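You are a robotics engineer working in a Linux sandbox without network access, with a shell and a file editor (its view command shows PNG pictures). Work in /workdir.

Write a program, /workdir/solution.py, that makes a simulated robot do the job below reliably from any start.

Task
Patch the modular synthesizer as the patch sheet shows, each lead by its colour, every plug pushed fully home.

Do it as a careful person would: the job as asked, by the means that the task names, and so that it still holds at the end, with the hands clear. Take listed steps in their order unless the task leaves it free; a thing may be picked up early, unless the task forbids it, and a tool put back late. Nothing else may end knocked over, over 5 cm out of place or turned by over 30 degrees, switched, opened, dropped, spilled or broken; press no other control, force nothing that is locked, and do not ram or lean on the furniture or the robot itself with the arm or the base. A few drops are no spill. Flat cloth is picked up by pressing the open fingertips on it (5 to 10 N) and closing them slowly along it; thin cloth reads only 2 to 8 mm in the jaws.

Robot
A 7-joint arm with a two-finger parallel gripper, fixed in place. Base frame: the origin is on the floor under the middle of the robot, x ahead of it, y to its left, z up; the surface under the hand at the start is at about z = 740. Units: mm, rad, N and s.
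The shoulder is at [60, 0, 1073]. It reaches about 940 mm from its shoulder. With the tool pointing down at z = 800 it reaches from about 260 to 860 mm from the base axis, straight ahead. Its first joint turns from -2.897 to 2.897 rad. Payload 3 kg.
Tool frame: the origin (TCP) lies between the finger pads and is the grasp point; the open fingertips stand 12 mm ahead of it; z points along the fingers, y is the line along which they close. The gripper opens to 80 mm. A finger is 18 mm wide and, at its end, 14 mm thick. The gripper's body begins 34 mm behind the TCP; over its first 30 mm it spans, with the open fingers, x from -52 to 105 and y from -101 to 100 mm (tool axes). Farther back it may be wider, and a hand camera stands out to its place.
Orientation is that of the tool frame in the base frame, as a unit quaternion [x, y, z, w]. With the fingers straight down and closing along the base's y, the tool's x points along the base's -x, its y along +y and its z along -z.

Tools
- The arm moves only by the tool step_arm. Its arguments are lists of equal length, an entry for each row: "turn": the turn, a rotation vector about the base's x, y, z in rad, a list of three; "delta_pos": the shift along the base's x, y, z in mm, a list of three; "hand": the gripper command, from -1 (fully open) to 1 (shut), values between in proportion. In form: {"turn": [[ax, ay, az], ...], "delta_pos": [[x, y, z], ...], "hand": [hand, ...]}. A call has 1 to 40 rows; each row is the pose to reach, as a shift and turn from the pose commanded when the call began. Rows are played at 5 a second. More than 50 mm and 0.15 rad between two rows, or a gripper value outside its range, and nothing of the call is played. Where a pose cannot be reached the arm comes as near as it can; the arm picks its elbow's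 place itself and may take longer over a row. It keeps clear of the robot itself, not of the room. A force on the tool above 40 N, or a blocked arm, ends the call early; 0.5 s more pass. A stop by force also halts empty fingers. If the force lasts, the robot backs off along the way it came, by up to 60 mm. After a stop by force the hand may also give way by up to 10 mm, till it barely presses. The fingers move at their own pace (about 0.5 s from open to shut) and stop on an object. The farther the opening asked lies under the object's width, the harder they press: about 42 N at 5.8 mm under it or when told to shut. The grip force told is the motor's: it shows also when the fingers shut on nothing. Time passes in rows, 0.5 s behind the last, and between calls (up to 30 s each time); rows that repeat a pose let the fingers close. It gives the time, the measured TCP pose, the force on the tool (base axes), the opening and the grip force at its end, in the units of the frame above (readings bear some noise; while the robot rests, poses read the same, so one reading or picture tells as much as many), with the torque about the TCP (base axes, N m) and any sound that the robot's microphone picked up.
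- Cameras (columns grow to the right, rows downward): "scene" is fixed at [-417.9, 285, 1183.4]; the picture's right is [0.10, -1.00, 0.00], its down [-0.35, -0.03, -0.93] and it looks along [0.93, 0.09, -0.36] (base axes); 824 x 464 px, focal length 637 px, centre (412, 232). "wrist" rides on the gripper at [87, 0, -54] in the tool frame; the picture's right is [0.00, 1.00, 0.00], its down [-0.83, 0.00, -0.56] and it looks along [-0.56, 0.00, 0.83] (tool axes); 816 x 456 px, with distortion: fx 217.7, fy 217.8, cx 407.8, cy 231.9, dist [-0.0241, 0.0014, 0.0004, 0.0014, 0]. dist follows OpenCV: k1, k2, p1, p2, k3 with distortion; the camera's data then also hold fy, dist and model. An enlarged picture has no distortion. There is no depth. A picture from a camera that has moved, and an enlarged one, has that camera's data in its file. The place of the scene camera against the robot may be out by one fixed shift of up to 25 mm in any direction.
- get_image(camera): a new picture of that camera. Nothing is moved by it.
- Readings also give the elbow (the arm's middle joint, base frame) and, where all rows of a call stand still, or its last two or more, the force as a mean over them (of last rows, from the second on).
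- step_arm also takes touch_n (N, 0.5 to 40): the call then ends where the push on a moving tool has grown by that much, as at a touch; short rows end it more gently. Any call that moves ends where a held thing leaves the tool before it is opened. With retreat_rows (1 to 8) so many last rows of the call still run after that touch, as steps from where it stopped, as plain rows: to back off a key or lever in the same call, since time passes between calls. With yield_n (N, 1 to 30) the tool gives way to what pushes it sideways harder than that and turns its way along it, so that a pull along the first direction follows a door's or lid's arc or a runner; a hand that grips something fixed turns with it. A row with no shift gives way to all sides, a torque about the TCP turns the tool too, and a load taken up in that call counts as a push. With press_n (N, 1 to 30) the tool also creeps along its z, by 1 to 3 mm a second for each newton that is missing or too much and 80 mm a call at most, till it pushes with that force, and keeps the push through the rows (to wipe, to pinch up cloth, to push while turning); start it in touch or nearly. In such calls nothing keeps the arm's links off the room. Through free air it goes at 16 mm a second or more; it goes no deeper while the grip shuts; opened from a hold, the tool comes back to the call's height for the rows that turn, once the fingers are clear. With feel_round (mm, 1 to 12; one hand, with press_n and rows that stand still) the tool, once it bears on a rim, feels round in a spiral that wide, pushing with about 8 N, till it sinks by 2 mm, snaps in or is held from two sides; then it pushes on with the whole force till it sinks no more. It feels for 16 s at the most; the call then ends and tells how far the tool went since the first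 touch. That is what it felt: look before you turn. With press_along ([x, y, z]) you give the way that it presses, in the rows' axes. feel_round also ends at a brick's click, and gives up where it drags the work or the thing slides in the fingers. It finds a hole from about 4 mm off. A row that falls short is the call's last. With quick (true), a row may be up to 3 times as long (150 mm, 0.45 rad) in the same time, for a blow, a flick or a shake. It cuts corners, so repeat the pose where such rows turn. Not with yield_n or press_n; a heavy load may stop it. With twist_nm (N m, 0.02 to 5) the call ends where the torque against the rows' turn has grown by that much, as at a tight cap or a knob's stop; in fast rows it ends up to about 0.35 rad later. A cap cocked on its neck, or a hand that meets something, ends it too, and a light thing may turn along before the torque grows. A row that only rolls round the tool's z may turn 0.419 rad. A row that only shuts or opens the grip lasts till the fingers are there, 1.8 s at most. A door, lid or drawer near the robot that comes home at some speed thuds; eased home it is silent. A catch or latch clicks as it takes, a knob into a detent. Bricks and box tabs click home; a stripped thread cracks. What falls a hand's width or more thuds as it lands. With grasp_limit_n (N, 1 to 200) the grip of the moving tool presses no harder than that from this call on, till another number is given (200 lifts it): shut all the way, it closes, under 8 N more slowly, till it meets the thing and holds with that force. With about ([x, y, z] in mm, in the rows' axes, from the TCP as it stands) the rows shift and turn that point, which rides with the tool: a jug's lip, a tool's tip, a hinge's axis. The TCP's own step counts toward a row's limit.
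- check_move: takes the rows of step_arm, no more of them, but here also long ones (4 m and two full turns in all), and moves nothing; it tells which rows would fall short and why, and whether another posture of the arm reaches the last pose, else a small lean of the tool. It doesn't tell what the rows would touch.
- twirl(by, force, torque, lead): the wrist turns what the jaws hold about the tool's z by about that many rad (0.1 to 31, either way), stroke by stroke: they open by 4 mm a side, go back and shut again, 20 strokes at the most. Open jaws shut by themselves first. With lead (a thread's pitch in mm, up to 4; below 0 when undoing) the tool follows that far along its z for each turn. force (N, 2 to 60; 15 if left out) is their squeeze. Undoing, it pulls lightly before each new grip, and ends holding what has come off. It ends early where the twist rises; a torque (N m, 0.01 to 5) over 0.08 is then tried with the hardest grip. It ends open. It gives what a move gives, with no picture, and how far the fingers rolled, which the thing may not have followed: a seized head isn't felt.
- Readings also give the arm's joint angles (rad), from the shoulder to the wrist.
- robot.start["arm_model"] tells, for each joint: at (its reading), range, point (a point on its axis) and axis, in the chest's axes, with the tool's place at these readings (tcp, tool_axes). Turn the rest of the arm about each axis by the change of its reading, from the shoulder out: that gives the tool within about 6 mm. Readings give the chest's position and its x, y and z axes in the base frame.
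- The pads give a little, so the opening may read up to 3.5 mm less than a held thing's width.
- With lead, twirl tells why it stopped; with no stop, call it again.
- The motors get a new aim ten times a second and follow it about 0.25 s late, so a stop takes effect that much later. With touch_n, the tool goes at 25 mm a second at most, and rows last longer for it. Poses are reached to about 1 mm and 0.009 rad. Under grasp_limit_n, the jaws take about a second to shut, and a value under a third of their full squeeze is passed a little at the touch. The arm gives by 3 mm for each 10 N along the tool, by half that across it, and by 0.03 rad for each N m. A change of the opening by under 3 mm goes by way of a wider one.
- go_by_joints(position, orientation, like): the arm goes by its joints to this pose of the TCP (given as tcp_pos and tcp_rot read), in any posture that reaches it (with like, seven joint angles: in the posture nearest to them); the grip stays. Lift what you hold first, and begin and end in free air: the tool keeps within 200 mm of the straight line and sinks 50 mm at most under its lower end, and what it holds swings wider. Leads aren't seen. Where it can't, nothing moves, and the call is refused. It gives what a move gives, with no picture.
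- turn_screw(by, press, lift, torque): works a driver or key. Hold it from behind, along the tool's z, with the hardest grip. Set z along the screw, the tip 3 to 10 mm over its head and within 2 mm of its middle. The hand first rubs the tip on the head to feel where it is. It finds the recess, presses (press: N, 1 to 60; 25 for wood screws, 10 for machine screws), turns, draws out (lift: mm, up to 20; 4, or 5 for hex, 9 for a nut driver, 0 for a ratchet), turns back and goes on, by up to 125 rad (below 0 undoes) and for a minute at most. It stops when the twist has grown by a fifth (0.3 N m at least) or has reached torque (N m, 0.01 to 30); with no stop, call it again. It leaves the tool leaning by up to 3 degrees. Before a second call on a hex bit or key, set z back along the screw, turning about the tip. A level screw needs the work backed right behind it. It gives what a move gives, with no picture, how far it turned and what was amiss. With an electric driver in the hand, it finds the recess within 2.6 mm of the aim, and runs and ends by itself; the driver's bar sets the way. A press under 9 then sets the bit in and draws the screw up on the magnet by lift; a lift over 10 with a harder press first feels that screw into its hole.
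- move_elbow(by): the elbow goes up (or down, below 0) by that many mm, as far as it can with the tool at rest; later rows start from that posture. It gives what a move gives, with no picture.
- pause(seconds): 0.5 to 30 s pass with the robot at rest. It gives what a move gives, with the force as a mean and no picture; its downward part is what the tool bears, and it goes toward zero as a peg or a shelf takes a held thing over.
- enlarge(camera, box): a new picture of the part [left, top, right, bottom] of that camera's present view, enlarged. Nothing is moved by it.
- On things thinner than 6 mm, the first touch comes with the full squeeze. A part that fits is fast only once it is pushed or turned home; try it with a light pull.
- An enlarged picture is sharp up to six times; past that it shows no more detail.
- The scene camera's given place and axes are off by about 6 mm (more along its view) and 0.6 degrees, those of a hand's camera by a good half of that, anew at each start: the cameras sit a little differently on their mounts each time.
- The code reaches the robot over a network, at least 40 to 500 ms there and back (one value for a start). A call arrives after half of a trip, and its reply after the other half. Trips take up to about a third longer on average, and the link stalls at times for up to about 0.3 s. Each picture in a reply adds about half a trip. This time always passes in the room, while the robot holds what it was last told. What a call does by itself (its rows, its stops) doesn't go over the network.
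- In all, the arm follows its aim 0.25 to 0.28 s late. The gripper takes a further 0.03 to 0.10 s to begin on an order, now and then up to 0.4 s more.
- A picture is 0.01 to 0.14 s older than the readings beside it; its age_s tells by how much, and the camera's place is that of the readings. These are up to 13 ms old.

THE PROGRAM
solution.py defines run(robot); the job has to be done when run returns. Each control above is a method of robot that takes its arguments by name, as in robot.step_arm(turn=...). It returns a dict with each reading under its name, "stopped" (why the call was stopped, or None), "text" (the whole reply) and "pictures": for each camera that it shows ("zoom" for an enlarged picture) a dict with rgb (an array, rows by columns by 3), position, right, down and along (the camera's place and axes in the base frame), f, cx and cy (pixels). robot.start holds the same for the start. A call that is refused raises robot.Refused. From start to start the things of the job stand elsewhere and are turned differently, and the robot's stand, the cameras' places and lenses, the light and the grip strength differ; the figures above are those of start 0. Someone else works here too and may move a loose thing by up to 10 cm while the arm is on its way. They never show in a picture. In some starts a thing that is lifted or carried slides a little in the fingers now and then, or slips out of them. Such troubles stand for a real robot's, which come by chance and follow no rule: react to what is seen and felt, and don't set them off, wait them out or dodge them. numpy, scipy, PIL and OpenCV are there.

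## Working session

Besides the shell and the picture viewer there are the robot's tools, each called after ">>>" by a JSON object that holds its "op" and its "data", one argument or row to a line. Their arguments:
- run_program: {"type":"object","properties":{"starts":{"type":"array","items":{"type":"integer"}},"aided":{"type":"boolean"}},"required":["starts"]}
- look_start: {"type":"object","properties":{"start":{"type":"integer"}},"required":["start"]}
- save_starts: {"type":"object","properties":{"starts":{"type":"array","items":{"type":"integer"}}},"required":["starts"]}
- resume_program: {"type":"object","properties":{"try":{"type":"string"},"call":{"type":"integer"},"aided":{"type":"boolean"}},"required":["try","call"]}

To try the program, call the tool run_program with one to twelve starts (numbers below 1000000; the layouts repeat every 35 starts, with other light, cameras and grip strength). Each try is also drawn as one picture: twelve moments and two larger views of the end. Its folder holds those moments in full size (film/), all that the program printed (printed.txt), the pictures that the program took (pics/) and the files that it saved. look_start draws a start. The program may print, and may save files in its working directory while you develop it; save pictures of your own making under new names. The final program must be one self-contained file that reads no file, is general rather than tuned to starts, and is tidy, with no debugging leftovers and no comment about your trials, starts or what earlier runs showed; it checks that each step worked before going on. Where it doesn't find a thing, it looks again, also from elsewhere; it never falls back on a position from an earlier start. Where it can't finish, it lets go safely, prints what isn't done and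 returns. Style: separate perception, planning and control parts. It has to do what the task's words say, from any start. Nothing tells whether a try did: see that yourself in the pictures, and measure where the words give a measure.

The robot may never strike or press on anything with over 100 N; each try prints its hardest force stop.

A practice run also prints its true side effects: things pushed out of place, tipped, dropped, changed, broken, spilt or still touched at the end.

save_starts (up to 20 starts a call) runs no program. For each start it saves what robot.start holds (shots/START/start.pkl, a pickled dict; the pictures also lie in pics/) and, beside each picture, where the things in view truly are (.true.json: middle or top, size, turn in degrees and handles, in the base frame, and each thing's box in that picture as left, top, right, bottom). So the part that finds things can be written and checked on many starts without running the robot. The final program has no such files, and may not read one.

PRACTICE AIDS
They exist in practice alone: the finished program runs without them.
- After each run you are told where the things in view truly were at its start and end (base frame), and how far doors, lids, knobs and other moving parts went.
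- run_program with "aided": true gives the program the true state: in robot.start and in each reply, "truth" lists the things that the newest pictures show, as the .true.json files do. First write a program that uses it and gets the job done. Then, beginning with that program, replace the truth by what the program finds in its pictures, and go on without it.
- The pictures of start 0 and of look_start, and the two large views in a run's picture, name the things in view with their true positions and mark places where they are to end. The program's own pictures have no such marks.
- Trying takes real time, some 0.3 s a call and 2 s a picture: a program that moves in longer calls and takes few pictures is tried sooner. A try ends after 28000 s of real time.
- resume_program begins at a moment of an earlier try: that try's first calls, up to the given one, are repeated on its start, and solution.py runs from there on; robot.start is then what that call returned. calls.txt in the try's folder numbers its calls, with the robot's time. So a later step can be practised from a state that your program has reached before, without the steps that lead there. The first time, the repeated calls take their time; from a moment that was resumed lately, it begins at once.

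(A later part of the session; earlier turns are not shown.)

```bash
cd /workdir && cat src/k_room.py src/l_grasp.py
```

```text
# ======================================================================================
# Planning: room for the hand
# ======================================================================================


def lattice(xs, ys, zs):
    return np.array(list(itertools.product(xs, ys, zs)), float)


def fingertips(opening):
    """The corners and edges of the fingers' ends, in the tool frame."""
    inner = opening / 2
    return lattice((-9, 0, 9), (-inner - 14, -inner - 7, -inner, inner, inner + 7, inner + 14), (FINGER_END,))


def hand_points(opening):
    """Points on the undersides of the fingers, the gripper, its camera and the wrist, in the tool frame."""
    flanks = [lattice((-9, 9), (-opening / 2 - out, opening / 2 + out), (z,)) for out, z in ((16, 0), (21, -14), (26, -28))]
    camera = [lattice((x,), (-15, -5, 5, 15), (z,)) for x, z in
              ((35, -66), (48, -66), (61, -66), (75, -61), (86, -54), (97, -47), (105, -58), (111, -72))]
    wrist = [60 * heading(angle) + UP * z for angle in np.arange(0, 6.2, np.pi / 6) for z in (-130, -190, -250)]
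    return np.vstack([fingertips(opening), *flanks, *camera, wrist,
                      lattice((-20, -7, 7, 20), np.linspace(-102, 102, 21), (-34,)),
                      lattice((-22, 22), (-102, -60, 60, 102), (-65, -100)),
                      lattice((-52, -40, -28), np.linspace(-30, 30, 6), (-50,))])


def box_distance(points, low, high):
    """The distance from an axis-parallel box; below zero inside it."""
    beyond = np.maximum(np.subtract(low, points), points - high)
    return np.linalg.norm(np.maximum(beyond, 0), axis=-1) + np.minimum(beyond.max(-1), 0)


class Room:
    """What is known to stand on and around the table."""

    def __init__(self, panel, sheet, brink):
        self.panel, self.sheet, self.brink = panel, sheet, brink
        self.table = panel.p[2] - PANEL_HEIGHT
        self.plugged = {}                   # jack: colour of the plug in it
        self.others = cKDTree(np.full((1, 3), 1e5))

    def add_surfaces(self, points):
        """Takes as obstacles those surface points that are not the synthesizer's, the sheet's or the arm's."""
        unknown = (np.minimum(self.from_case(points), self.from_sheet(points)) > 22) & (np.linalg.norm(points[:, :2], axis=1) > 230)
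        self.others = cKDTree(obstacle_columns(points[unknown], self.table))

    def from_case(self, points):
        local = np.abs(self.panel.into(points) + UP * 200) - UP * 200
        rim = CASE_HEIGHT - PANEL_HEIGHT
        return np.min([box_distance(local, [-99, -99, -200], [CASE_HALF[0], CASE_FRONT, 0]),
                       box_distance(local, [CASE_HALF[0] - 14, -99, -200], [*CASE_HALF, rim]),
                       box_distance(local, [-99, PANEL_HALF_DEPTH, -200], [CASE_HALF[0], CASE_FRONT, rim])], axis=0)

    def from_sheet(self, points):
        top = SHEET_SIZE[1] * np.sin(SHEET_SLOPE)
        around = box_distance(self.sheet.into(points), [-SHEET_SIZE[0] / 2, 0, -200], [SHEET_SIZE[0] / 2, SHEET_STAND, top])
        return np.maximum(around, sheet_face(self.sheet).into(points)[..., 2]) - 3

    def distance(self, points, ignore=None):
        """How far points are from everything but the table, the loose leads and the plug in jack `ignore`."""
        local = self.panel.into(points)
        nearest = np.min([self.from_case(points), self.from_sheet(points), box_distance(local, *KNOB_STRIP),
                          self.others.query(points, distance_upper_bound=45.0)[0] - 3], axis=0)
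        for jack in self.plugged.keys() - {ignore}:
            top = JACKS[jack] + UP * (PLUG_LENGTH - PIN_LENGTH)
            nearest = np.minimum(nearest, box_distance(local, JACKS[jack], top) - BARREL_RADIUS - 1)
        return np.minimum(nearest, 40.0)

    def clearance(self, poses, points, ignore=None):
        """For each pose, the least distance that these points of the tool keep."""
        return self.distance(np.array([pose.out(points) for pose in poses]), ignore).min(1)

    def floor(self, point):
        """The height of what lies under a point: the panel or the table."""
        return self.panel.p[2] if np.all(np.abs(self.panel.into(point)[:2]) < CASE_HALF) else self.table

    def outward(self, point):
        """The way along which the hand can lie beside the nearest side of the case."""
        x, y, _ = self.panel.into(point)
        return self.panel.R @ ([np.sign(x), 0, 0] if abs(y) - CASE_HALF[1] > abs(x) - CASE_HALF[0] + 20 else [0, -1, 0])

    def hides(self, eye, point):
        return bool(self.distance(np.linspace(point + 4 * unit(eye - point), eye, 60)).min() < 0)


def strain(pose):
    """Zero where the arm reaches a pose with ease, also from above, and over 1 where it does not."""
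    wrist = pose.out(WRIST_PLACE) - SHOULDER
    down = wrist @ pose.R[:, 2]
    stretch = np.hypot(np.sqrt(max(wrist @ wrist - down ** 2, 0.0)) - 88.0, down)
    roll = wrist_roll(pose)
    return max(0.0, (stretch - 690) / 30, (335 - np.linalg.norm(wrist[:2])) / 35,
               1 + (ROLL_RANGE[0] - roll) / 0.25, 1 + (roll - ROLL_RANGE[1]) / 0.25)


def within_reach(pose):
    """A pose with the tool leaning away from the shoulder as far as it takes to reach it."""
    sideways = np.cross(heading(bearing(pose.p)), UP)
    leaning = [Pose(pose.p, turn(sideways * lean) @ pose.R) for lean in np.arange(0.0, 0.8, 0.15)]
    return min(leaning, key=lambda each: max(strain(each), 0.5))


def turning(start, end):
    return float(np.linalg.norm(lean_and_yaw(end) - lean_and_yaw(start)))


def route(room, start, end, points, anchor=None, lowest=CRUISE):
    """Waypoints from one pose in free air to another, on the first way that keeps these tool points clear.

    With an anchor, the way keeps as near to it as the lead in the hand needs.
    """
    def lifted(pose, height):
        place = pose.p + UP * max(0.0, room.panel.p[2] + height - pose.p[2])
        if anchor is not None:
            place += level(anchor - place) * max(0.0, np.linalg.norm(place - anchor) - max(SLACK_REACH, np.linalg.norm(pose.p - anchor))) * 1.2
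        return Pose(place, pose.R)

    ways = []
    for height in (lowest, lowest + 60, lowest + 130):
        first, last = lifted(start, height), lifted(end, height)
        between = room.panel.into((first.p + last.p) / 2)
        hub = room.panel.out([np.clip(between[0], -200, 200), -70.0, between[2]])
        ways += [[first, last, end], [first, Pose(hub, first.R), Pose(hub, last.R), last, end]]
    need = min(12.0, room.clearance([start, end], points).min() - 1)
    easy, kept = max(1.0, strain(start), strain(end)), []
    for way in ways:
        rows = interpolate([start, *way], 20.0, 0.15)
        kept.append(min(room.clearance(rows, points).min(), need + 10 * (easy + 0.1 - max(map(strain, rows)))))
        if kept[-1] >= need:
            return way
    return ways[int(np.argmax(kept))]


def viewpoints(room, target, start, facing=None):
    """Two poses side by side from which the hand camera looks down on a point of the table; none if there is no room for that."""
    yaws = np.r_[yaw_of(start if facing is None else Pose(target, axes(-UP, facing))) + np.radians(np.arange(0, 360, 30))]
    points, options = hand_points(LOOKING_OPENING), []
    around = target + lattice((-25, 25), (-25, 25), (0,))
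    around = np.vstack([target, around[room.distance(around) > 6]])
    for yaw, back in itertools.product(yaws, (30.0, 0.0, 75.0)):
        R = axes(-UP, heading(yaw))
        poses = [Pose(np.r_[target[:2], room.panel.p[2] + CRUISE] + R @ [-back, aside, 0], R) for aside in (-110, -50, 0, 50, 110)]
        hidden = [np.mean([room.hides(pose.out(CAMERA_PLACE), point) for point in around]) for pose in poses]
        costs = [6 * blind + 0.5 * strain(pose) + max(0.0, 20 - kept) if strain(pose) <= 1 and kept > 5 else np.inf
                 for pose, blind, kept in zip(poses, hidden, room.clearance(poses, points))]
        cost = 0.4 * angle_between(R[:, 0], heading(yaws[0])) + abs(back - 30) / 100
        for first, second, extra in ((1, 3, 0.0), (0, 2, 0.3), (2, 4, 0.3)):
            options.append((cost + extra + costs[first] + costs[second], [poses[first], poses[second]]))
    cost, pair = min(options, key=lambda option: option[0])
    return sorted(pair, key=lambda pose: np.linalg.norm(pose.p - start.p)) if cost < np.inf else []


# ======================================================================================
# Planning: grasps, the roll against the case, and laying a lead out
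# ======================================================================================


@dataclass
class Grasp:
    pose: Pose
    opening: float
    held: Plug                  # the plug in the tool frame, once the jaws are shut
    grounded: bool              # whether the fingertips go down to what the plug lies on
    cost: float


def grasp_shape(plug, floor, place, width, twist, roll, pitch):
    """The grasp of a lying plug at `place`, tip towards the camera, with the hand so turned from plumb and square."""
    R = axes(-UP, turn(UP * twist) @ level(plug.axis)) @ turn([roll, 0, 0]) @ turn([0, pitch, 0])
    opening = width + 26 * abs(np.tan(twist))
    axis = unit((plug.axis @ R) * [1, 0, 1])
    ahead = 3.0 - 12 * np.clip(axis[2], 0, 0.3)
    lowest = -(fingertips(opening) @ R[2]).min()
    deepest = (floor + lowest - plug.at(place)[2] + ahead * R[2, 0]) / -R[2, 2]
    depth = max(deepest, 6.5)
    behind = place - max(0.0, depth - 7.5) - 4 * abs(np.sin(twist))
    pinch = np.array([ahead, 0.0, depth])
    cost = (0.4 * max(0.0, depth - 8)) ** 2 + (twist / 0.6) ** 2 + (roll / 0.3) ** 2 + (pitch / 0.5) ** 2
    cost += ((GRIP_PLACES[0] - place) / 7) ** 2 + (GRIP_WIDTHS[0] - width) / 12
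    return Grasp(Pose.placing(pinch, plug.at(behind), R), opening, Plug(pinch + behind * axis, axis), deepest > 4.5,
                 cost + 10 * max(0.0, -axis[2] - 0.1) + (np.inf if depth > DEEPEST_PINCH else 0.0))


def depth_of(held):
    """Where the pads pinch a held plug, as the tool's z."""
    return held.at(pinch_of(held))[2]


def clutter_cost(grasp, clutter, floor):
    """What it costs that other leads lie under the open fingers, hold them up, or lie between them and the plug."""
    inner = grasp.opening / 2
    local = grasp.pose.into(clutter.points)
    across = np.where(np.abs(local[:, 0]) < 10.5, np.abs(local[:, 1]), 0.0)
    under = (across > inner - 1) & (across < inner + 15.5)
    swept = (across > BARREL_RADIUS + 1) & (across <= inner - 1)
    lift = floor + 2 * CABLE_RADIUS - grasp.pose.out(local * [1, 1, 0] + UP * FINGER_END)[:, 2]
    propping = under & (clutter.points[:, 2] < floor + 2 * CABLE_RADIUS) & (depth_of(grasp.held) + lift > DEEPEST_PINCH)
    behind = np.linspace(0.0, PLUG_LENGTH, 26)
    radii = np.select([behind < PIN_LENGTH, behind <= BARREL_END], [PIN_RADIUS, BARREL_RADIUS], TAIL_RADII[0])
    free = min((np.min(box_distance(grasp.pose.into(plug.at(behind)), [-9, -inner - 14, -99], [9, inner + 14, FINGER_END]) - radii)
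                for plug in clutter.plugs), default=np.inf)
    return (2 * np.tanh(under.sum() / 40) + 5 * np.tanh(propping.sum() / 12) + 3 * np.tanh(swept.sum() / 40)
            + np.interp(free, (-4.5, -1.5, 2.0), (5.0, 0.8, 0.0)))


def plan_grasp(room, plug, clutter, failed):
    """The best grasp of a loose plug that leaves the hand room, or None. `failed` holds poses that did not work."""
    twists, rolls = (np.radians(sorted({*angles, *(-angle for angle in angles)})) for angles in ((0, 15, 30, 45), (0, 3, 5, 7, 9, 11)))
    floor, best = room.floor(plug.middle), None
    pitches = np.radians([-10, 0, 12, 22])
    shapes = [grasp_shape(plug, floor, *shape) for shape in itertools.product(GRIP_PLACES, GRIP_WIDTHS, twists, rolls, pitches)]
    for grasp in sorted(shapes, key=lambda shape: shape.cost):
        limit = best.cost if best else np.inf
        if grasp.cost >= limit:
            break
        effort = strain(grasp.pose)
        grasp.cost += effort + clutter_cost(grasp, clutter, floor)
        for pose in failed:
            away = np.linalg.norm(pose.p - grasp.pose.p)
            grasp.cost += (away < 20) * (1 + 2 * (away + 25 * turning(pose, grasp.pose) < 6))
        if effort > 1 or grasp.cost >= limit:
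            continue
        points = grasp.pose.out(hand_points(grasp.opening))
        points[:, 2] = np.maximum(points[:, 2], floor + 5)
        kept = room.distance(points).min()
        grasp.cost += 0.25 * max(0.0, 6 - kept)
        if kept >= 1.0 and grasp.cost < limit:
            best = grasp
    return best


def plan_laying(room, jack, clutter, failed):
    """Where to lay a plug down for an easy grasp, pointing away from the case and within its lead's reach of a jack."""
    places = [([side * x, y], [side, -0.8 * (y < -80)]) for side in (-1, 1) for x in (250, 275, 300) for y in (-90, -60, -30, 0)]
    places += [([x, y], [0, -1]) for x in range(-160, 161, 40) for y in (-115, -135)]
    points, mouth, options = hand_points(LOOKING_OPENING), room.panel.out(JACKS[jack]), []
    for place, way in places:
        middle, axis = room.panel.out([*place, BARREL_RADIUS - PANEL_HEIGHT]), room.panel.R @ unit([*way, 0])
        plug = Plug(middle + PLUG_MIDDLE * axis, axis)
        grasps = [Pose(middle + UP * 7, axes(-UP, turn(UP * twist) @ axis)) for twist in (-0.35, 0.0, 0.35)]
        away = np.linalg.norm(place - JACKS[jack, :2])
        cost = np.mean(40 - room.clearance(grasps, points)) / 10 + 3 * strain(grasps[1]) + abs(away - 180) / 80 + 5 * (away > 250)
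        cost += 3 * np.tanh(np.exp(-np.sum((clutter - middle) ** 2, axis=1) / 35 ** 2).sum() / 15)
        cost += sum(np.linalg.norm(pose.p - middle) < 50 for pose in failed)
        cost += max(0.0, 85 - room.brink.into(plug.tip)[1]) / 10 + 5 * (max(map(strain, laying_path(mouth, plug)[0])) > 1)
        options.append((cost, plug))
    return min(options, key=lambda option: option[0])[1]


def laying_path(mouth, place):
    """The poses that lift a lead by the plug from the jack at `mouth`, and those that then lay its other plug at `place`."""
    over = Pose(mouth + UP * CRUISE, axes(-UP, -place.axis))
    hanging = Pose(place.tip + UP * HANGING_LENGTH, over.R)
    rising = [over, over.at_height(hanging.p[2] + 90), hanging.shifted(UP * 60)]
    sinking = [hanging, hanging.shifted(-50 * place.axis - UP * 50), over]
    return [[within_reach(pose) for pose in poses] for poses in (rising, sinking)]


def dip_of(held):
    """How far a held plug points from the tool's x towards its z."""
    return float(np.arctan2(held.axis[2], held.axis[0]))


def pinch_of(held):
    """The middle of the part of a held plug's barrel that lies between the pads, as a distance from its tip."""
    behind = np.linspace(PIN_LENGTH, BARREL_END, 53)
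    gaps = box_distance(held.at(behind) * [1, 0, 1], [-9, -1, -10], [9, 1, FINGER_END + 4 * abs(held.axis[0])])
    return float(behind[gaps <= max(gaps.min(), 0.0)].mean())


def facing_of(held):
    """1 if a held plug leans towards the camera, -1 if away from it."""
    return 1.0 if held.axis[0] > 0 else -1.0


def roll_path(held, contact, inward):
    """Poses that stand a held plug upright about its tip, which rests at `contact` on a wall that it leans towards."""
    facing, reach = facing_of(held), pinch_of(held) + 1.0
    dip = np.arctan2(held.axis[2], facing * held.axis[0])
    pinch, tilt = held.at(reach), np.clip(ROLL_START - dip, 0.0, 0.55)
    square = axes(-UP, facing * inward)
    poses = []
    for share in np.linspace(0, 1, 16):
        angle = dip + tilt + share * (ROLL_END - dip - tilt)
        radius = reach - 2.5 * min(1.0, 1.75 * share)
        place = contact + radius * (UP * np.sin(angle) - inward * np.cos(angle))
        poses.append(Pose.placing(pinch, place, square @ turn([0, -facing * tilt * (1 - share), 0])))
    return poses


def plan_roll(room, held, start, jack, anchor, tried):
    """The best place on the case to stand a held plug upright, with the lead's other end at `anchor`.

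    Gives the contact and the way into the wall, both in the panel's frame.
    """
    walls = [([side * CASE_HALF[0], y, -6.0], [-side, 0.0, 0.0]) for side in (-1, 1) for y in (-45, -58, -30, -15, 0, 20)]
    walls += [([x, -CASE_FRONT, -6.0], [0.0, 1.0, 0.0]) for x in range(-140, 141, 35)]
    points, options = hand_points(12.0), []
    for index, (contact, inward) in enumerate(walls):
        way = room.panel.R @ inward
        path = roll_path(held, room.panel.out(contact), way)
        poses = [path[0].shifted(-12 * way), *path[::3]]
        cost = 0.5 * max(0.0, 8 - room.clearance(poses, points).min()) + 10 * (strain(path[0]) > 1) + strain(path[0])
        cost += (np.linalg.norm(path[0].p - start.p) + 2 * np.linalg.norm(contact - JACKS[jack])) / 500 + 0.15 * turning(start, path[0])
        cost += 0.02 * (index % 6) + 1.5 * (inward[1] > 0) + sum(np.linalg.norm(contact - other) < 25 for other in tried)
        if anchor is not None:
            cost += max(0.0, np.linalg.norm(path[0].p - anchor) - SLACK_REACH) / 15
        options.append((cost, np.array(contact, float), np.array(inward)))
    return min(options, key=lambda option: option[0])[1:]


def plan_pull(room, start, side, anchor):
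    """Poses along which the hand draws a lead out from under an end of the case, as far as there is room."""
    points, options = hand_points(12.0), []
    for yaw in np.radians(np.arange(0, 360, 30)):
        poses = [Pose(room.panel.out([side * x, 40.0, 70.0]), turn(UP * yaw) @ start.R) for x in range(240, 441, 20)]
        free = [kept > 15 and strain(pose) < 1 and (anchor is None or np.linalg.norm(pose.p - anchor) < SLACK_REACH + 50)
                for pose, kept in zip(poses, room.clearance(poses, points))]
        reach = (free + [False]).index(False)
        options.append((turning(start, poses[0]) - reach, poses[:reach]))
    return min(options, key=lambda option: option[0])[1]


def plan_insertion(room, held, jack, start, tried):
    """The tool's pose that has a held plug home in a jack, with room for the open fingers to come and go ahead."""
    points, options = hand_points(RELEASE_OPENING), []
    home = room.panel.out(JACKS[jack] - UP * PIN_LENGTH)
    for yaw in yaw_of(room.panel) + np.radians(np.arange(0, 360, 15)):
        pose = Pose.placing(held.tip, home, plumb(held, heading(yaw)))
        kept = room.clearance([pose.shifted(share * (heading(yaw) * RUN_UP + UP * 6)) for share in (0.0, 0.5, 1.0)], points, jack).min()
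        cost = max(0.0, 10 - kept) + 10 * (strain(pose) > 1) + 2.5 * strain(pose) + turning(start, pose)
        options.append((cost + 2 * sum(turning(other, pose) < 0.6 for other in tried), pose))
    return min(options, key=lambda option: option[0])[1]


def plan_peck(misses):
    """Where a hole most likely is, given where the tip met the panel instead.

    All are offsets from its supposed mouth, with x towards the camera and z up. A tip that meets
    the panel late is nearer to the camera than it seemed, by about as much.
    """
    spots = lattice(np.arange(-5.0, 5.1, 0.25), np.arange(-3.0, 3.1, 0.25), (0.0,))
    late = np.clip(-max(miss[2] for miss in misses) - 0.3, -2.0, 3.0) if misses else 0.0
    odds = (1 + ((spots[:, 0] + late) / 2.0) ** 2 + (spots[:, 1] / 1.3) ** 2) ** -2
    for miss in misses:
        odds *= 1 - 0.9 * np.exp(-(np.linalg.norm((spots - miss)[:, :2], axis=1) / 1.3) ** 3)
    nearness = np.exp(-np.sum((spots[:, None] - spots) ** 2, axis=-1) / 1.2 ** 2)
    return spots[np.argmax(nearness @ odds)]


def plumb(held, facing):
    """The tool's axes, with its x towards `facing`, that point a held plug straight down."""
    return axes(-UP, facing) @ axes(held.axis, np.array([1.0, 0.0, 0.0])).T
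```

View /workdir/v/x.png

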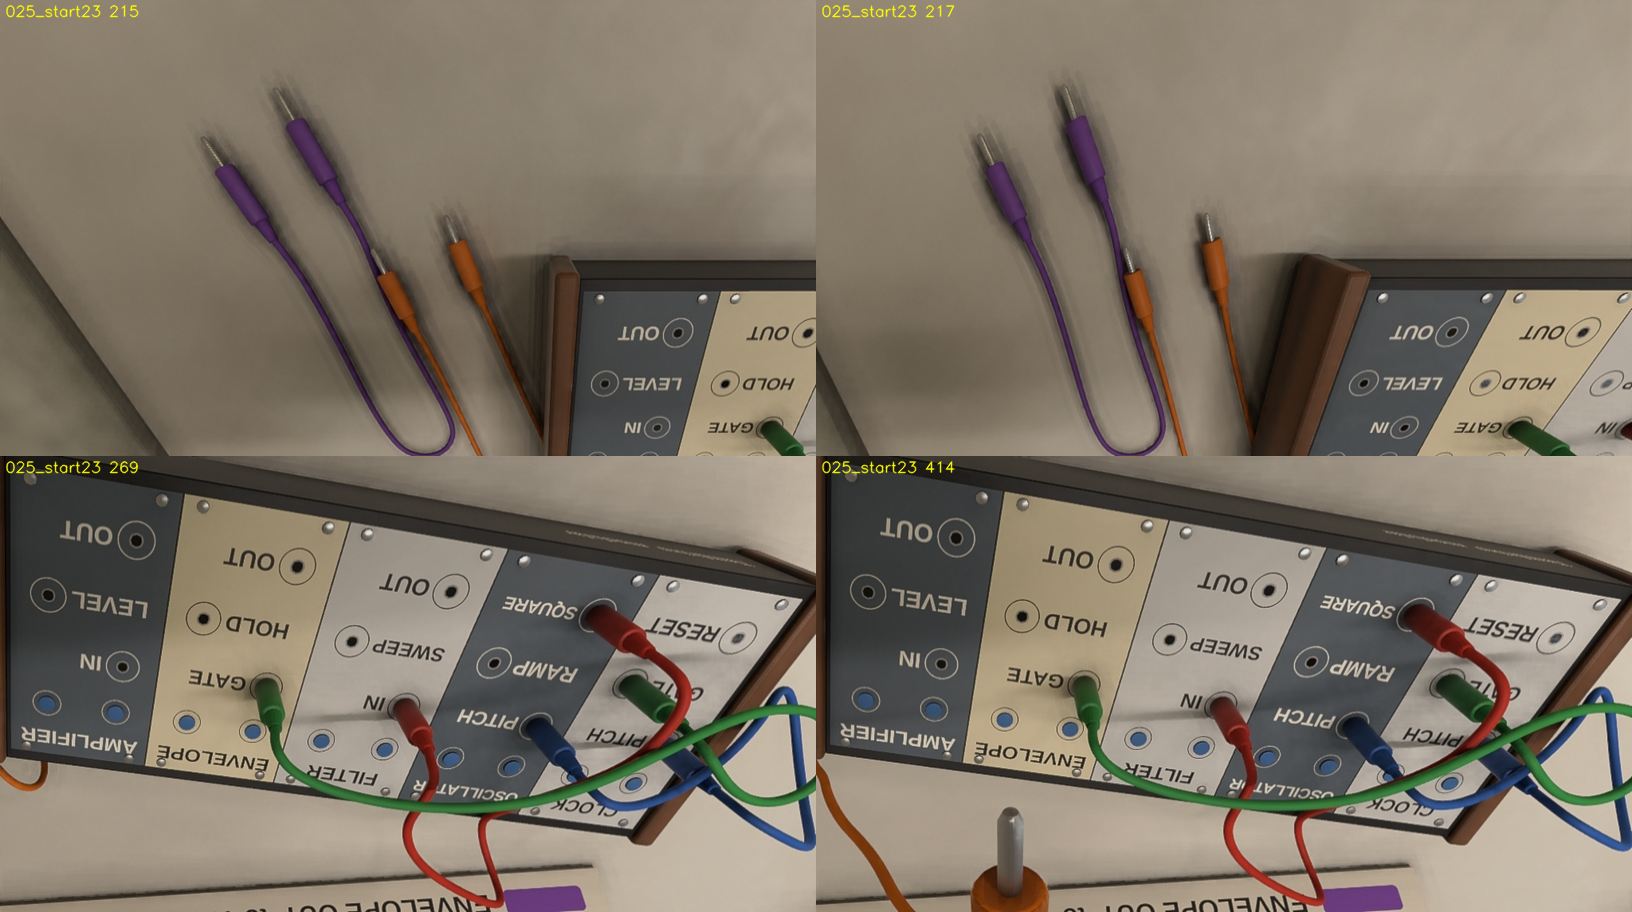

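```bash
cd /workdir && python3 dev/s.py 025_start23 | cut -c1-260 | head -70; python3 dev/calls.py 025_start23 219-245 | cut -c1-220
```

```text
== 025_start23
L0.89,0.81 c1.1 None c1.2 grip#31 roll up(0,0.1,0.94) IN#46t91
L0.85 c0.0 grip#66 roll up(3,0.0,0.89) IN#80t167
L0.94,0.88 c0.5 c0.0 grip#94 roll up(5,0.0,0.95) IN#108t240
L0.88 c0.0 grip#128 roll up(6,-0.0,0.88) IN#142t318
L0.88 c2.0 L0.74 c0.8 grip#161 roll up(1,-0.1,0.95) IN#175t405
L0.89 c0.7 grip#195 roll up(9,0.1,0.94) IN#209t487
L0.95,0.86 c1.6 c0.8 grip#223 carry#225 carry#227 carry#229 pull_clear#229 carry#231 roll! carry#233 carry#235 carry#237 pull_clear#237 carry#239 roll! carry#241 carry#243 carry#245 pull_clear#245 carry#247 roll! carry#249 carry#251 carry#253 pull_clear#253 ca
overlook#769 up(12,0.9,0.89)! overlook#776 roll overlook#788 roll! <<The orange lead: the plug did not roll.>> place[302.,-0.] put_down#798 overlook#801 L0.92,0.84 c1.1 c0.5 grip#811 overlook#815 roll overlook#827 roll overlook#839 up(12,-0.1,0.98) miss#852 ov
odd: 32:move_e 155:move_e
219 enlarge
220 t510 r2 d(0,-0,-12) h0.07  -> (222.4,-60.7,-22.5) y-39 z(0,0) F(0,1,-1) g37.0/0  |o(9.4,4.0,24.6)t90 z745
221 t513 r14 d(0,0,-21) h0.07 touch=2.5 -> (222.5,-59.6,-39.7) y-39 z(0,0) F(0,-0,1) g37.0/0 stopped in row 11: the force on th |o(10.1,4.8,7.4)t90 z745
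222 t516 r1 d(0,0,0) h1.00 lim=6.0 -> (222.8,-59.2,-39.5) y-39 z(0,0) F(0,2,-1) g10.7/5  |o(11.2,0.3,6.6)t90 z746
223 t517 r3 d(0,0,25) h1.00 lim=200.0 -> (221.5,-57.6,-15.8) y-39 z(0,0) F(-2,6,-2) g10.0/24  |o(11.2,-0.4,7.3)t90 z769
224 t519 r26 d(-8,15,129) h1.00 touch=3.5 -> (221.8,-59.0,-9.8) y-39 z(0,0) F(-0,2,-1) g10.0/24 stopped in row 1:  |o(11.0,-0.2,6.3)t92 z776
225 t520 r1 d(0,0,-4) h1.00  -> (222.2,-59.9,-14.3) y-39 z(0,0) F(-0,0,-1) g10.0/24  |o(11.2,0.5,6.8)t92 z771
226 t521 r30 d(-8,15,129) h1.00 touch=3.5 -> (222.3,-58.5,-4.1) y-39 z(0,0) F(-1,4,-2) g10.0/24 stopped in row 1:  |o(11.0,-0.5,7.0)t92 z781
227 t522 r1 d(0,0,-10) h1.00  -> (222.8,-60.2,-13.5) y-39 z(0,0) F(0,3,-0) g10.0/24  |o(10.5,-0.5,6.6)t92 z772
228 t526 r15 d(138,100,165) h1.00 touch=7.0 -> (222.2,-60.1,55.0) y-39 z(0,0) F(1,2,-2) g10.0/24 stopped in row 3:  |o(10.0,0.2,5.1)t115 z842
229 t527 r2 d(0,0,-42) h1.00  -> (222.7,-59.7,13.4) y-39 z(0,0) F(-0,-1,0) g10.0/24  |o(9.9,-0.1,5.5)t115 z800
230 t530 r25 d(-8,15,100) h1.00 touch=3.5 -> (221.9,-59.6,54.5) y-39 z(0,0) F(-0,2,-3) g10.0/25 stopped in row 2:  |o(10.6,0.4,5.6)t115 z841
231 t531 r2 d(0,0,-41) h1.00  -> (222.5,-60.5,14.8) y-39 z(0,0) F(0,-1,1) g10.0/24  |o(10.6,0.1,4.9)t115 z802
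232 t534 r25 d(-8,45,100) h1.00 touch=3.5 -> (222.3,-59.9,54.2) y-39 z(0,0) F(0,2,-2) g10.0/24 stopped in row 2:  |o(10.1,0.4,5.3)t115 z841
233 t535 r2 d(0,0,-41) h1.00  -> (221.9,-60.1,14.5) y-39 z(0,0) F(1,-1,1) g10.0/24  |o(10.3,0.0,5.6)t115 z801
234 t537 r29 d(-8,45,100) h1.00 touch=3.5 -> (222.7,-59.6,54.0) y-39 z(0,0) F(-0,2,-2) g10.0/25 stopped in row 2:  |o(10.0,-0.1,5.1)t115 z841
235 t538 r2 d(0,0,-40) h1.00  -> (222.9,-60.2,14.2) y-39 z(0,0) F(0,-1,2) g10.0/23  |o(10.5,-0.4,5.3)t115 z801
236 t542 r14 d(138,100,136) h1.00 touch=7.0 -> (222.2,-59.7,57.9) y-39 z(0,0) F(-1,0,-2) g10.0/24 stopped in row 2:  |o(10.3,-0.5,5.0)t117 z845
237 t543 r2 d(0,0,-44) h1.00  -> (223.0,-60.2,13.8) y-39 z(0,0) F(1,-1,0) g10.0/24  |o(10.4,-0.3,4.9)t117 z801
238 t546 r25 d(-8,45,100) h1.00 touch=3.5 -> (221.8,-60.3,57.5) y-39 z(0,0) F(-1,1,-2) g10.0/25 stopped in row 2:  |o(10.2,-0.2,5.6)t117 z844
239 t547 r2 d(0,0,-44) h1.00  -> (223.0,-59.6,14.9) y-39 z(0,0) F(1,1,1) g10.0/24  |o(9.8,0.1,5.0)t117 z802
240 t550 r25 d(-8,80,100) h1.00 touch=3.5 -> (222.3,-59.9,57.0) y-39 z(0,0) F(-1,1,-3) g10.0/24 stopped in row 2:  |o(10.1,-0.6,5.1)t117 z844
241 t552 r2 d(0,0,-43) h1.00  -> (223.5,-60.2,14.8) y-39 z(0,0) F(-0,0,0) g10.0/24  |o(10.0,0.0,4.9)t117 z802
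242 t555 r29 d(-8,80,100) h1.00 touch=3.5 -> (222.3,-59.6,57.7) y-39 z(0,0) F(-1,1,-2) g10.0/24 stopped in row 2:  |o(10.3,-0.3,5.8)t117 z844
243 t556 r2 d(0,0,-44) h1.00  -> (222.8,-59.8,14.7) y-39 z(0,0) F(-0,-1,1) g10.0/24  |o(9.8,-0.2,4.8)t117 z802
244 t559 r14 d(138,100,136) h1.00 touch=7.0 -> (221.4,-60.0,60.7) y-39 z(0,0) F(-1,2,-4) g10.0/25 stopped in row 3:  |o(9.7,-0.2,4.8)t118 z848
245 t560 r2 d(0,0,-47) h1.00  -> (222.0,-60.5,16.1) y-39 z(0,0) F(1,-0,1) g10.0/24  |o(9.9,-0.2,5.2)t118 z803
```

```bash
cd /workdir && cat dev/tr.py dev/off.py dev/resume.py dev/x1.py dev/trace.py dev/rec.py dev/tlist.py dev/t_show.py
```

```text
import sys,pickle; sys.path.insert(0,'/workdir/dev'); sys.path.insert(0,'/workdir')
import numpy as np, cv2, lib
from lib import *
from util import save,draw_plug
from scipy.spatial.transform import Rotation as Ro
def back(v):
    if isinstance(v,tuple):
        if v[0]=='Plug': return Plug(*v[1:])
        if v[0]=='Pose': return Pose(*v[1:])
        if v[0]=='Grasp': return Grasp(back(v[1]),v[2],back(v[3]),v[4],v[5])
        return v
    if isinstance(v,list): return [back(x) for x in v]
    return v
def load_log(name):
    import glob
    return [x for p in sorted(glob.glob(f'/workdir/runs/{name}/log*.pkl')) for x in pickle.load(open(p,'rb'))]
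class Run:
    def __init__(s,name):
        s.name=name
        s.L=load_log(name); s.T=[{k:back(v) for k,v in t.items()} for t in pickle.load(open(f'/workdir/runs/{name}/trace.pkl','rb'))]
        s.mount=s.T[-1]['mount']; s.gains=s.T[-1]['gains']; s.panel=[t['panel'] for t in s.T if t['panel']][0]
        v=s.view(0,'wrist'); p=s.pose(0); s.in_tool=Pose(p.into(v.stated.p),p.R.T@v.stated.R)
    def pose(s,i): o=s.L[i][2]; return Pose(np.array(o['tcp_pos']),Ro.from_quat(o['tcp_rot']).as_matrix())
    def view(s,i,cam=None):
        P=s.L[i][2]['pictures']; p=dict(P[cam or ('zoom' if 'zoom' in P else 'wrist')]); p['rgb']=cv2.imdecode(p['rgb'],1); v=View(p,s.mount); v.idx=i; return v
    def tool(s,v): return Pose.placing(s.in_tool.p,v.stated.p,v.stated.R@s.in_tool.R.T)
    def colour_at(s,i):
        c=[t['args'][0] for t in s.T if t['name'] in ('find_plugs','look_for_plugs') and t['n0']<=i]; return c[-1]
def f(a,n=1): return '('+','.join(('%.'+str(n)+'f')%x for x in a)+')'
def tile(ims,n):
    ims=list(ims)
    while len(ims)%n: ims.append(ims[0]*0)
    return np.vstack([np.hstack(ims[i:i+n]) for i in range(0,len(ims),n)])
def label(im,t): cv2.putText(im,t,(5,16),0,.5,(255,255,0),1,cv2.LINE_AA); return im
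def true_held(r,i,colour):
    """truth of the held plug in the tool frame around call i (centre, dip from tilt)"""
    idx=[j for j in range(i-1,i+2) if j<len(r.L) and 'tcp_pos' in r.L[j][2]]
    j=idx[0]; pose=r.pose(j)
    c=[t for t in r.L[j][2]['truth'] if t['name']==colour+' patch plug']
    t=min(c,key=lambda t:np.linalg.norm(t['centre']-pose.p))
    cen=pose.into(t['centre'])
    dips=np.radians(np.arange(-60,150,.25)); ax=np.c_[np.cos(dips),0*dips,np.sin(dips)]
    tilt=np.degrees(np.arccos(-(ax@pose.R.T)[:,2]))
    e=np.abs(tilt-t['tilt']); cand=[k for k in range(1,len(e)-1) if e[k]<=e[k-1] and e[k]<e[k+1] and e[k]<3]
    return cen,[float(np.degrees(dips[k])) for k in cand]
def plot(series,xs,W=900,H=110,marks=()):
    im=np.full((H,W,3),255,np.uint8)
    X=lambda x:(np.asarray(x)-xs[0])/(xs[-1]-xs[0])*(W-1)
    for m in range(int(np.ceil(xs[0])),int(xs[-1])+1):
        cv2.line(im,(int(X(m)),0),(int(X(m)),H if m%5==0 else 5),(200,200,200) if m not in marks else (0,200,0),1)
    for m in marks: cv2.line(im,(int(X(m)),0),(int(X(m)),H),(0,200,0),1)
    for y,c in zip(series,[(0,0,0),(255,0,0),(0,0,255)]):
        y=np.asarray(y); y=(y-y.min())/(np.ptp(y)+1e-9)
        cv2.polylines(im,[np.c_[X(xs),(1-y)*(H-6)+3].astype(np.int32)],False,c,1,cv2.LINE_AA)
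    return im
def steady_truth(r,i,colour):
    """averages the in-hand truth over the calls around i in which the plug is held hard"""
    def ok(j): return 0<=j<len(r.L) and ('tcp_pos' not in r.L[j][2] or (r.L[j][2]['finger_force']>0.8*max(o.get('finger_force',0) for _,_,o,_ in r.L) and 'press_n' not in r.L[j][1] and r.L[j][1].get('touch_n',0)<12))
    a=b=i
    if not ok(i-1): a=b=i-1
    while ok(a-1): a-=1
    while ok(b+1): b+=1
    cs=[];dips=np.radians(np.arange(-30,130,.25)); ax=np.c_[np.cos(dips),0*dips,np.sin(dips)]; err=0
    for j in range(a,b+1):
        if 'tcp_pos' not in r.L[j][2]: continue
        pose=r.pose(j); t=min([t for t in r.L[j][2]['truth'] if t['name']==colour+' patch plug'],key=lambda t:np.linalg.norm(t['centre']-pose.p))
        cs.append(pose.into(t['centre'])); err=err+np.minimum((np.degrees(np.arccos(np.clip(-(ax@pose.R.T)[:,2],-1,1)))-t['tilt'])**2,30)
    err=err+0.004*np.abs(np.degrees(dips)-75); d=dips[np.argmin(err)]; a=np.array([np.cos(d),0,np.sin(d)])
    return Plug(np.mean(cs,0)+25*a,a)
from tr import *
class Replay:
    class Refused(Exception): pass
    def __init__(s,r): s.r=r; s.i=0; s.start=s.get(0)
    def get(s,i):
        o=dict(s.r.L[i][2]); o['pictures']={c:{**p,'rgb':cv2.imdecode(p['rgb'],1)} for c,p in (o.get('pictures') or {}).items()}; return o
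    def __getattr__(s,name):
        def f(**k):
            s.i+=1; assert s.r.L[s.i][0]==name,(s.i,name); return s.get(s.i)
        return f
def offline(name):
    r=Run(name); J=lib.Patcher(Replay(r)); J.survey(); return r,J
def at(r,J,i):
    """state as of log index i"""
    t=[t for t in r.T if t['n1']<=i+1 and t['panel']][-1]; J.room.panel=t['panel']; J.room.plugged=dict(t['plugged']); J.arm.aim=r.pose(max(j for j in range(i+1) if 'tcp_pos' in r.L[j][2]))
def G(g): return None if g is None else f"c{g.cost:.1f} o{g.opening:.0f} roll{np.degrees(g.pose.R[2,1]):.0f} pitch{np.degrees(g.pose.R[2,0]):.0f} tip{f(g.held.tip)}"
"""usage: resume.py RUN CALL snippet.py  -> builds solution.py that restores the state at CALL and runs snippet's go(J)"""
import sys,pickle,base64,subprocess
run,call,snip=sys.argv[1],int(sys.argv[2]),sys.argv[3]
T=pickle.load(open(f'/workdir/runs/{run}/trace.pkl','rb'))
t=dict([t for t in T if t['n1']<=call+1][-1]); print(t['name'],t['n1']-1)
t['others']=next((x['others'] for x in T if x.get('others') is not None),None); t['args']=t['res']=None
open('/workdir/dev/_state.py','w').write(f'''

import base64 as _b64
_S=_pk.loads(_b64.b64decode({base64.b64encode(pickle.dumps(t))!r}))
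def _back(v): return None if v is None else (Plug if v[0]=='Plug' else Pose)(*v[1:])
def _run(robot):
    robot.start=dict(robot.start); robot.start['pictures']={{'wrist':robot._r.get_image(camera='wrist')['pictures']['wrist']}}; robot.log.clear(); robot._add('start',{{}},robot.start,0)
    J=Patcher(robot); _JOB[0]=J; J.camera.mount=_S['mount']; J.gains=_S['gains']; J.room=Room(_back(_S['panel']),_back(_S['sheet']),_back(_S.get('brink') or ('Pose',_back(_S['panel']).out([0,-220,-52]),_S['panel'][2]))); J.room.plugged=_S['plugged']
    if _S['others'] is not None: J.room.others=cKDTree(_S['others'])
    J.patch={{'blue':(0,3),'red':(5,6),'green':(1,9),'orange':(8,12),'purple':(11,13)}}; J.sightings=_S.get('sightings') or {{c:[] for c in J.patch}}
    J.lead=_S.get('lead'); J.failed=[_back(x) for x in _S.get('failed',[])]
    J.held=_back(_S['held']); J.arm.aim=_back(_S['aim']); J.arm.opening=_S.get('opening',0.0 if J.held else 22.0)
    go(J)
'''+open(snip).read())
subprocess.run(['/workdir/dev/b.sh','dev/_state.py'])
def go(J):
    A=J.arm; J.lead='green'
    print(J.room.plugged, J.held)
    print(J.press_home()); J.leave_plug(); print(A.heard, fmt(A.force)); 
    A.robot.get_image(camera='wrist')
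    J.overlook(); print(A.heard)


import functools as _ft, copy as _cp, traceback as _tb
_REC=[None]
def _plain(v):
    if isinstance(v,Plug): return ('Plug',v.tip.copy(),v.axis.copy(),v.support)
    if isinstance(v,Pose): return ('Pose',v.p.copy(),v.R.copy())
    if isinstance(v,Grasp): return ('Grasp',_plain(v.pose),v.opening,_plain(v.held),v.grounded,v.cost)
    if isinstance(v,View): return ('View',getattr(v,'idx',None))
    if isinstance(v,(list,tuple)): return [_plain(x) for x in v]
    if isinstance(v,np.ndarray): return v.copy() if v.size<200 else None
    if isinstance(v,dict): return dict(v)
    if isinstance(v,(int,float,str,bool,np.floating,np.integer)): return v
    return None
def _short(v,P=None):
    if isinstance(v,Plug): return f"P{fmt(v.tip if np.abs(v.tip).max()<200 or P is None else P.into(v.tip))}{np.round(v.axis if np.abs(v.tip).max()<200 or P is None else v.axis@P.R,2).tolist()}s{v.support:.2f}".replace(' ','').replace('s0.00','').replace('-0.0,','0,').replace('0.0,','0,')
    if isinstance(v,Grasp): return f"G(c{v.cost:.1f},o{v.opening:.0f},roll{np.degrees(v.pose.R[2,1]):.0f},pitch{np.degrees(v.pose.R[2,0]):.0f},{_short(v.held)})"
    if isinstance(v,Pose): return fmt(P.into(v.p)) if P else fmt(v.p)
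    if isinstance(v,(list,tuple)): return '['+' '.join(_short(x,P) for x in v if not isinstance(x,View))+']'
    if isinstance(v,np.ndarray): return fmt(v) if v.size<10 else '#'
    if isinstance(v,(float,np.floating)): return '%.2f'%v
    if isinstance(v,dict): return str(v)
    return str(v) if v is None or isinstance(v,(int,str,np.integer)) else ''
_JOB=[None]
def _wrap(f,name,method):
    @_ft.wraps(f)
    def g(*a,**k):
        if method: _JOB[0]=a[0]
        J=_JOB[0]; n0=len(_REC[0].log); res='EXC'
        try:
            res=f(*a,**k); return res
        finally:
            P=J.room.panel if J and J.room else None
            st=dict(name=name,n0=n0,n1=len(_REC[0].log),args=_plain(a[1:] if method else a),res=_plain(res),held=_plain(J.held) if J else None,panel=_plain(P),mount=J.camera.mount.copy(),gains=J.gains,plugged=dict(J.room.plugged) if P else {},sheet=_plain(J.room.sheet) if P else None,aim=_plain(J.arm.aim),opening=J.arm.opening,others=J.room.others.data if P and name=='survey' else None,sightings=_cp.deepcopy(J.sightings),lead=J.lead,failed=_plain(J.failed),brink=_plain(J.room.brink) if P else None)
            _REC[0].trace.append(st)
            if name not in _QUIET and not (name=='carry' and res is None) and not (name=='leave_plug' and len(_REC[0].log)-n0==2): print(f"#{_REC[0].calls} t{J.arm.reading['time']:.0f} {name}",*([J.lead] if name in ('line_up','close_on','unplug') else []),*[x for x in a if isinstance(x,(str,int,np.integer))],'->',_short(res,P),*(['| held',_short(J.held),'gap',J.arm.gap,'F',fmt(J.arm.force)] if method and J.held else []))
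    return g
for _n in _TRACE_F: globals()[_n]=_wrap(globals()[_n],_n,False)
for _n in _TRACE_M: setattr(Patcher,_n,_wrap(getattr(Patcher,_n),_n,True))
_vi=View.__init__
def _vinit(s,picture,mount=None):
    _vi(s,picture,mount); s.idx=len(_REC[0].log)-1
View.__init__=_vinit
_run=run
def run(robot):
    robot=Recorder(robot); _REC[0]=robot
    try: _run(robot)
    finally:
        robot.save()
        J=_JOB[0]; print('\n'*1000+' '*3000); print('RESULT',len(J.room.plugged) if J and J.room else None,'t',J.arm.reading['time'])


import pickle as _pk, time as _tm
class Recorder:
    def __init__(s,robot):
        s._r=robot; s.start=robot.start; s.Refused=robot.Refused; s.log=[]; s.trace=[]; s.calls=0; s.t0=_tm.time(); s._add('start',{},robot.start,0)
    def _add(s,name,k,o,dt):
        o=dict(o)
        if 'pictures' in o: o['pictures']={c:{**p,'rgb':cv2.imencode('.png',p['rgb'])[1]} for c,p in o['pictures'].items()}
        s.log.append((name,k,o,dt))
    def __getattr__(s,name):
        def f(**k):
            if s.log[-1][2].get('time',0)>s.log[0][2]['time']+2400: raise TimeoutError('dev limit')
            s.calls+=1; t=_tm.time(); o=getattr(s._r,name)(**k); s._add(name,k,o,_tm.time()-t); return o
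        return f
    def save(s):
        [_pk.dump(s.log[k:k+100],open('log_%02d.pkl'%(k//100),'wb')) for k in range(0,len(s.log),100)]; _pk.dump(s.trace,open('trace.pkl','wb')); print('real time %.0f s, calls %d'%(_tm.time()-s.t0,len(s.log)))

def fmt(a): return np.array2string(np.asarray(a,float),precision=1,suppress_small=True,separator=',').replace(' ','')
def rep(arm,tag,P=None):
    o=arm.reading; extra=[l for l in o['text'].split('\n') if l.split(':')[0] not in('time','tcp_pos','tcp_rot','contact_force','moment','finger_gap','finger_force','joint angles','elbow','chest position','chest axes',"joints allow a turn about the tool's z of")]
    print(tag,o['time'],fmt(arm.pose.p if P is None else P.into(arm.pose.p)),'e',fmt(arm.pose.p-arm.aim.p),'F',fmt(arm.force),'gap',arm.gap,o['finger_force'],[e[:150] for e in extra])
def tru(o,name):
    print('    ',[(t['centre'],t['yaw'],t['tilt'],t['foot_top_z']) for t in o.get('truth',[]) if name in t['name'] and 'yaw' in t])
def recorded(f):
    def run(robot):
        robot=Recorder(robot)
        try: f(robot)
        finally: robot.save()
    return run


_TRACE_F=['calibrate','spot_plugs','measure_loose','plan_grasp','plan_roll','measure_held','plan_laying']
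_TRACE_M=['survey','seek_panel','look_for_plugs','find_grasp','lower_round','close_on','carry','pull_clear','leave_plug','stand_upright','line_up','press_home','plug_in','overlook','inspect','unplug','find_hole','sweep_round','look_at_held','lay_out','put_down']
_QUIET=['lower_round','look_at_held','press_home','spot_plugs','measure_loose','measure_held','plug_in','seek_panel','survey','find_grasp','plan_roll']
import sys; sys.path.insert(0,'/workdir/dev')
from tr import *
ims=[]
for a in sys.argv[1:]:
    n,idx=a.split(':'); r=Run(n)
    for i in idx.split(','):
        v=r.view(int(i)); ims.append(label(cv2.resize(v.rgb.copy(),(816,456)),f'{n} {i}'))
save('v/x.png',tile(ims,2))
```

```bash
cd /workdir && python3 dev/calls.py 025_start14 118-150 | cut -c1-200; cat dev/calls.py
```

```text
118 t292 r11 d(35,-15,-157) h0.55  -> (-262.3,-29.7,-8.7) y-117 z(8,-4) F(-0,-0,0) g18.0/0  
119 enlarge
120 t294 r2 d(-0,-0,-12) h0.55  -> (-263.0,-29.0,-19.6) y-118 z(8,-4) F(0,-0,-1) g18.0/0  |r(9.4,3.3,25.6)t90 z746
121 t297 r14 d(0,0,-21) h0.55 touch=2.5 -> (-263.2,-27.6,-35.6) y-118 z(8,-4) F(0,-0,1) g18.0/0 stopped in row 10: the force on th |r(10.6,0.1,9.9)t90 z746
122 t299 r1 d(0,0,0) h1.00 lim=6.0 -> (-263.2,-27.6,-35.6) y-118 z(8,-4) F(0,0,-0) g9.8/14  |r(10.6,0.0,10.0)t90 z746
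123 t300 r3 d(0,0,25) h1.00 lim=200.0 -> (-263.4,-27.4,-11.0) y-118 z(8,-4) F(-0,1,-1) g9.9/26  |r(10.7,-0.1,10.6)t90 z770
124 t307 r23 d(49,-18,125) h1.00 touch=3.5 -> (-262.9,-27.4,118.0) y-118 z(8,-4) F(0,1,-2) g9.9/26 stopped in row 5:  |r(10.0,-0.0,10.6)t90 z899
125 t308 r2 d(0,0,-64) h1.00  -> (-263.5,-26.6,53.8) y-118 z(8,-4) F(-0,-1,1) g9.9/26  |r(10.0,-0.1,10.3)t90 z835
126 t312 r25 d(49,-18,60) h1.00 touch=3.5 -> (-261.7,-26.5,122.0) y-118 z(8,-4) F(1,0,-1) g9.9/26 stopped in row 3:  |r(10.4,0.3,10.5)t90 z903
127 t313 r2 d(0,0,-35) h1.00  -> (-260.9,-27.0,86.8) y-118 z(8,-4) F(0,1,0) g9.9/26  |r(10.7,0.2,10.3)t90 z868
128 t324 r15 d(-177,67,63) h1.00 touch=7.0 -> (-364.3,40.4,70.1) y-118 z(8,-4) F(3,1,-2) g9.9/26 stopped in row 10: the force on th |r(10.1,0.1,10.6)t90 z851
129 t325 r2 d(58,0,0) h1.00  -> (-307.0,38.9,70.6) y-117 z(8,-4) F(-0,-0,0) g9.9/26  |r(10.0,0.0,10.1)t90 z852
130 t329 r21 d(93,-85,44) h1.00 touch=3.5 -> (-304.1,40.5,138.4) y-118 z(8,-4) F(2,0,-3) g9.9/26 stopped in row 3:  |r(10.3,-0.1,10.9)t90 z919
131 t330 r2 d(0,0,-42) h1.00  -> (-305.9,40.2,98.3) y-118 z(8,-4) F(0,-0,1) g9.9/26  |r(9.8,-0.1,10.8)t90 z879
132 t333 r20 d(93,-55,17) h1.00 touch=3.5 -> (-306.4,39.9,136.9) y-118 z(8,-4) F(1,-0,-2) g9.9/26 stopped in row 2:  |r(10.2,-0.2,10.4)t90 z918
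133 t334 r2 d(0,0,-40) h1.00  -> (-306.8,40.1,96.5) y-118 z(8,-4) F(0,-0,-0) g9.9/26  |r(9.8,0.3,9.9)t90 z878
134 t338 r24 d(93,-55,17) h1.00 touch=3.5 -> (-304.3,39.2,139.6) y-118 z(8,-4) F(2,1,-2) g9.9/26 stopped in row 2:  |r(10.0,0.6,10.0)t90 z921
135 t339 r2 d(0,0,-43) h1.00  -> (-305.9,39.1,97.7) y-118 z(8,-4) F(0,-1,0) g9.9/26  |r(10.2,-0.3,10.2)t90 z879
136 t349 r14 d(-133,-0,53) h1.00 touch=7.0 -> (-370.1,37.3,71.2) y-118 z(8,-4) F(3,-0,-1) g9.9/26 stopped in row 9:  |r(10.0,-0.6,10.8)t90 z852
137 t351 r2 d(63,0,0) h1.00  -> (-308.4,38.5,73.6) y-118 z(8,-4) F(1,-1,0) g9.9/26  |r(10.8,-0.3,10.2)t90 z855
138 t355 r21 d(93,-55,44) h1.00 touch=3.5 -> (-306.3,39.8,143.5) y-118 z(8,-4) F(3,-0,-3) g9.9/26 stopped in row 4:  |r(10.2,-0.1,10.1)t91 z925
139 t356 r2 d(0,0,-47) h1.00  -> (-307.7,38.4,99.0) y-118 z(8,-4) F(0,-1,-0) g9.9/26  |r(10.1,0.0,10.5)t90 z880
140 t359 r20 d(93,-20,17) h1.00 touch=3.5 -> (-305.8,39.9,144.3) y-118 z(8,-5) F(1,-0,-3) g9.9/26 stopped in row 3:  |r(10.4,0.4,10.8)t91 z925
141 t361 r2 d(0,0,-48) h1.00  -> (-305.3,40.3,97.8) y-118 z(8,-4) F(-0,0,0) g9.9/26  |r(10.2,0.2,10.3)t91 z879
142 t364 r24 d(93,-20,17) h1.00 touch=3.5 -> (-304.4,41.5,145.6) y-118 z(8,-5) F(2,0,-3) g9.9/26 stopped in row 2:  |r(10.7,0.1,10.2)t91 z927
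143 t365 r2 d(-2,-2,-49) h1.00  -> (-308.7,38.2,97.6) y-117 z(8,-4) F(0,-0,1) g9.9/26  |r(10.1,0.5,10.0)t91 z879
144 t382 r14 d(-133,-0,53) h1.00 touch=7.0 -> (-442.6,36.2,149.6) y-117 z(8,-4) F(-0,1,0) g9.9/26  |r(9.8,-0.0,10.1)t92 z931
145 t393 r19 d(226,-20,-36) h1.00 touch=3.5 -> (-215.1,19.1,113.6) y0 z(-0,-0) F(0,-0,-0) g9.8/26  |r(10.5,0.4,10.0)t92 z895
146 enlarge
147 t403 r16 d(124,-90,86) h1.00 touch=3.5 -> (-92.2,-71.8,199.5) y-90 z(0,0) F(0,-0,-1) g9.9/26  |r(10.3,0.3,9.9)t92 z981
148 enlarge
149 t413 r16 d(-126,82,-86) h1.00 touch=3.5 -> (-218.3,9.2,114.3) y1 z(-0,-0) F(-0,-0,0) g9.9/26  |r(10.3,0.3,10.6)t92 z895
150 enlarge

import sys,pickle; sys.path.insert(0,'/workdir/dev'); sys.path.insert(0,'/workdir')
import numpy as np
from scipy.spatial.transform import Rotation as Ro
run=sys.argv[1]
import glob; L=[x for p in sorted(glob.glob(f'/workdir/runs/{run}/log*.pkl')) for x in pickle.load(open(p,'rb'))]; T=pickle.load(open(f'/workdir/runs/{run}/trace.pkl','rb'))
P=[t['panel'] for t in T if t['panel']][0]; p0,R0=P[1],P[2]
def f(a,n=1): return '('+','.join(('%.'+str(n)+'f')%x for x in a)+')'
skip=('time','tcp_pos','tcp_rot','contact_force','moment','finger_gap','finger_force','joint angles','elbow','chest position','chest axes',"joints allow a turn about the tool's z of",'mean force','force stops so far','stops so far')
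short={'grasp_limit_n':'lim','touch_n':'touch'}
for rng in sys.argv[2:]:
  a,b=map(int,rng.split('-'))
  for i in range(a,min(b+1,len(L))):
    n,k,o,dt=L[i]
    if 'tcp_pos' not in o: print(i,n); continue
    Rw=Ro.from_quat(o['tcp_rot']).as_matrix(); R=R0.T@Rw
    opts=' '.join(f"{short.get(x,x)}={np.round(v,1)}" for x,v in k.items() if x not in('turn','delta_pos','hand','camera','box'))
    extra=[l[:34].replace('the force on the','') for l in o['text'].split('\n') if l.split(':')[0] not in skip]
    s=f"{i} t{o['time']:.0f}"
    if n=='step_arm': s+=f" r{len(k['hand'])} d{f(np.array(k['delta_pos'][-1])@R0,0)} h{k['hand'][-1]:.2f}"
    else: s+=' '+n
    s+=f" {opts} -> {f((np.array(o['tcp_pos'])-p0)@R0)} y{np.degrees(np.arctan2(R[1,0],R[0,0])):.0f} z{f(np.degrees(R[:2,2]),0)} F{f(np.array(o['contact_force'])@R0,0)} g{o['finger_gap']}/{o['finger_force']:.0f} {' '.join(extra)}"
    s+=' '+' '.join(f"|{t['name'][0]}{f((np.array(t['centre'])-o['tcp_pos'])@Rw)}t{t['tilt']} z{t['centre'][2]:.0f}" for t in o.get('truth',[]) if 'plug' in t['name'] and np.linalg.norm(np.array(t['centre'])-o['tcp_pos'])<32)
    print(s)
  print()
```

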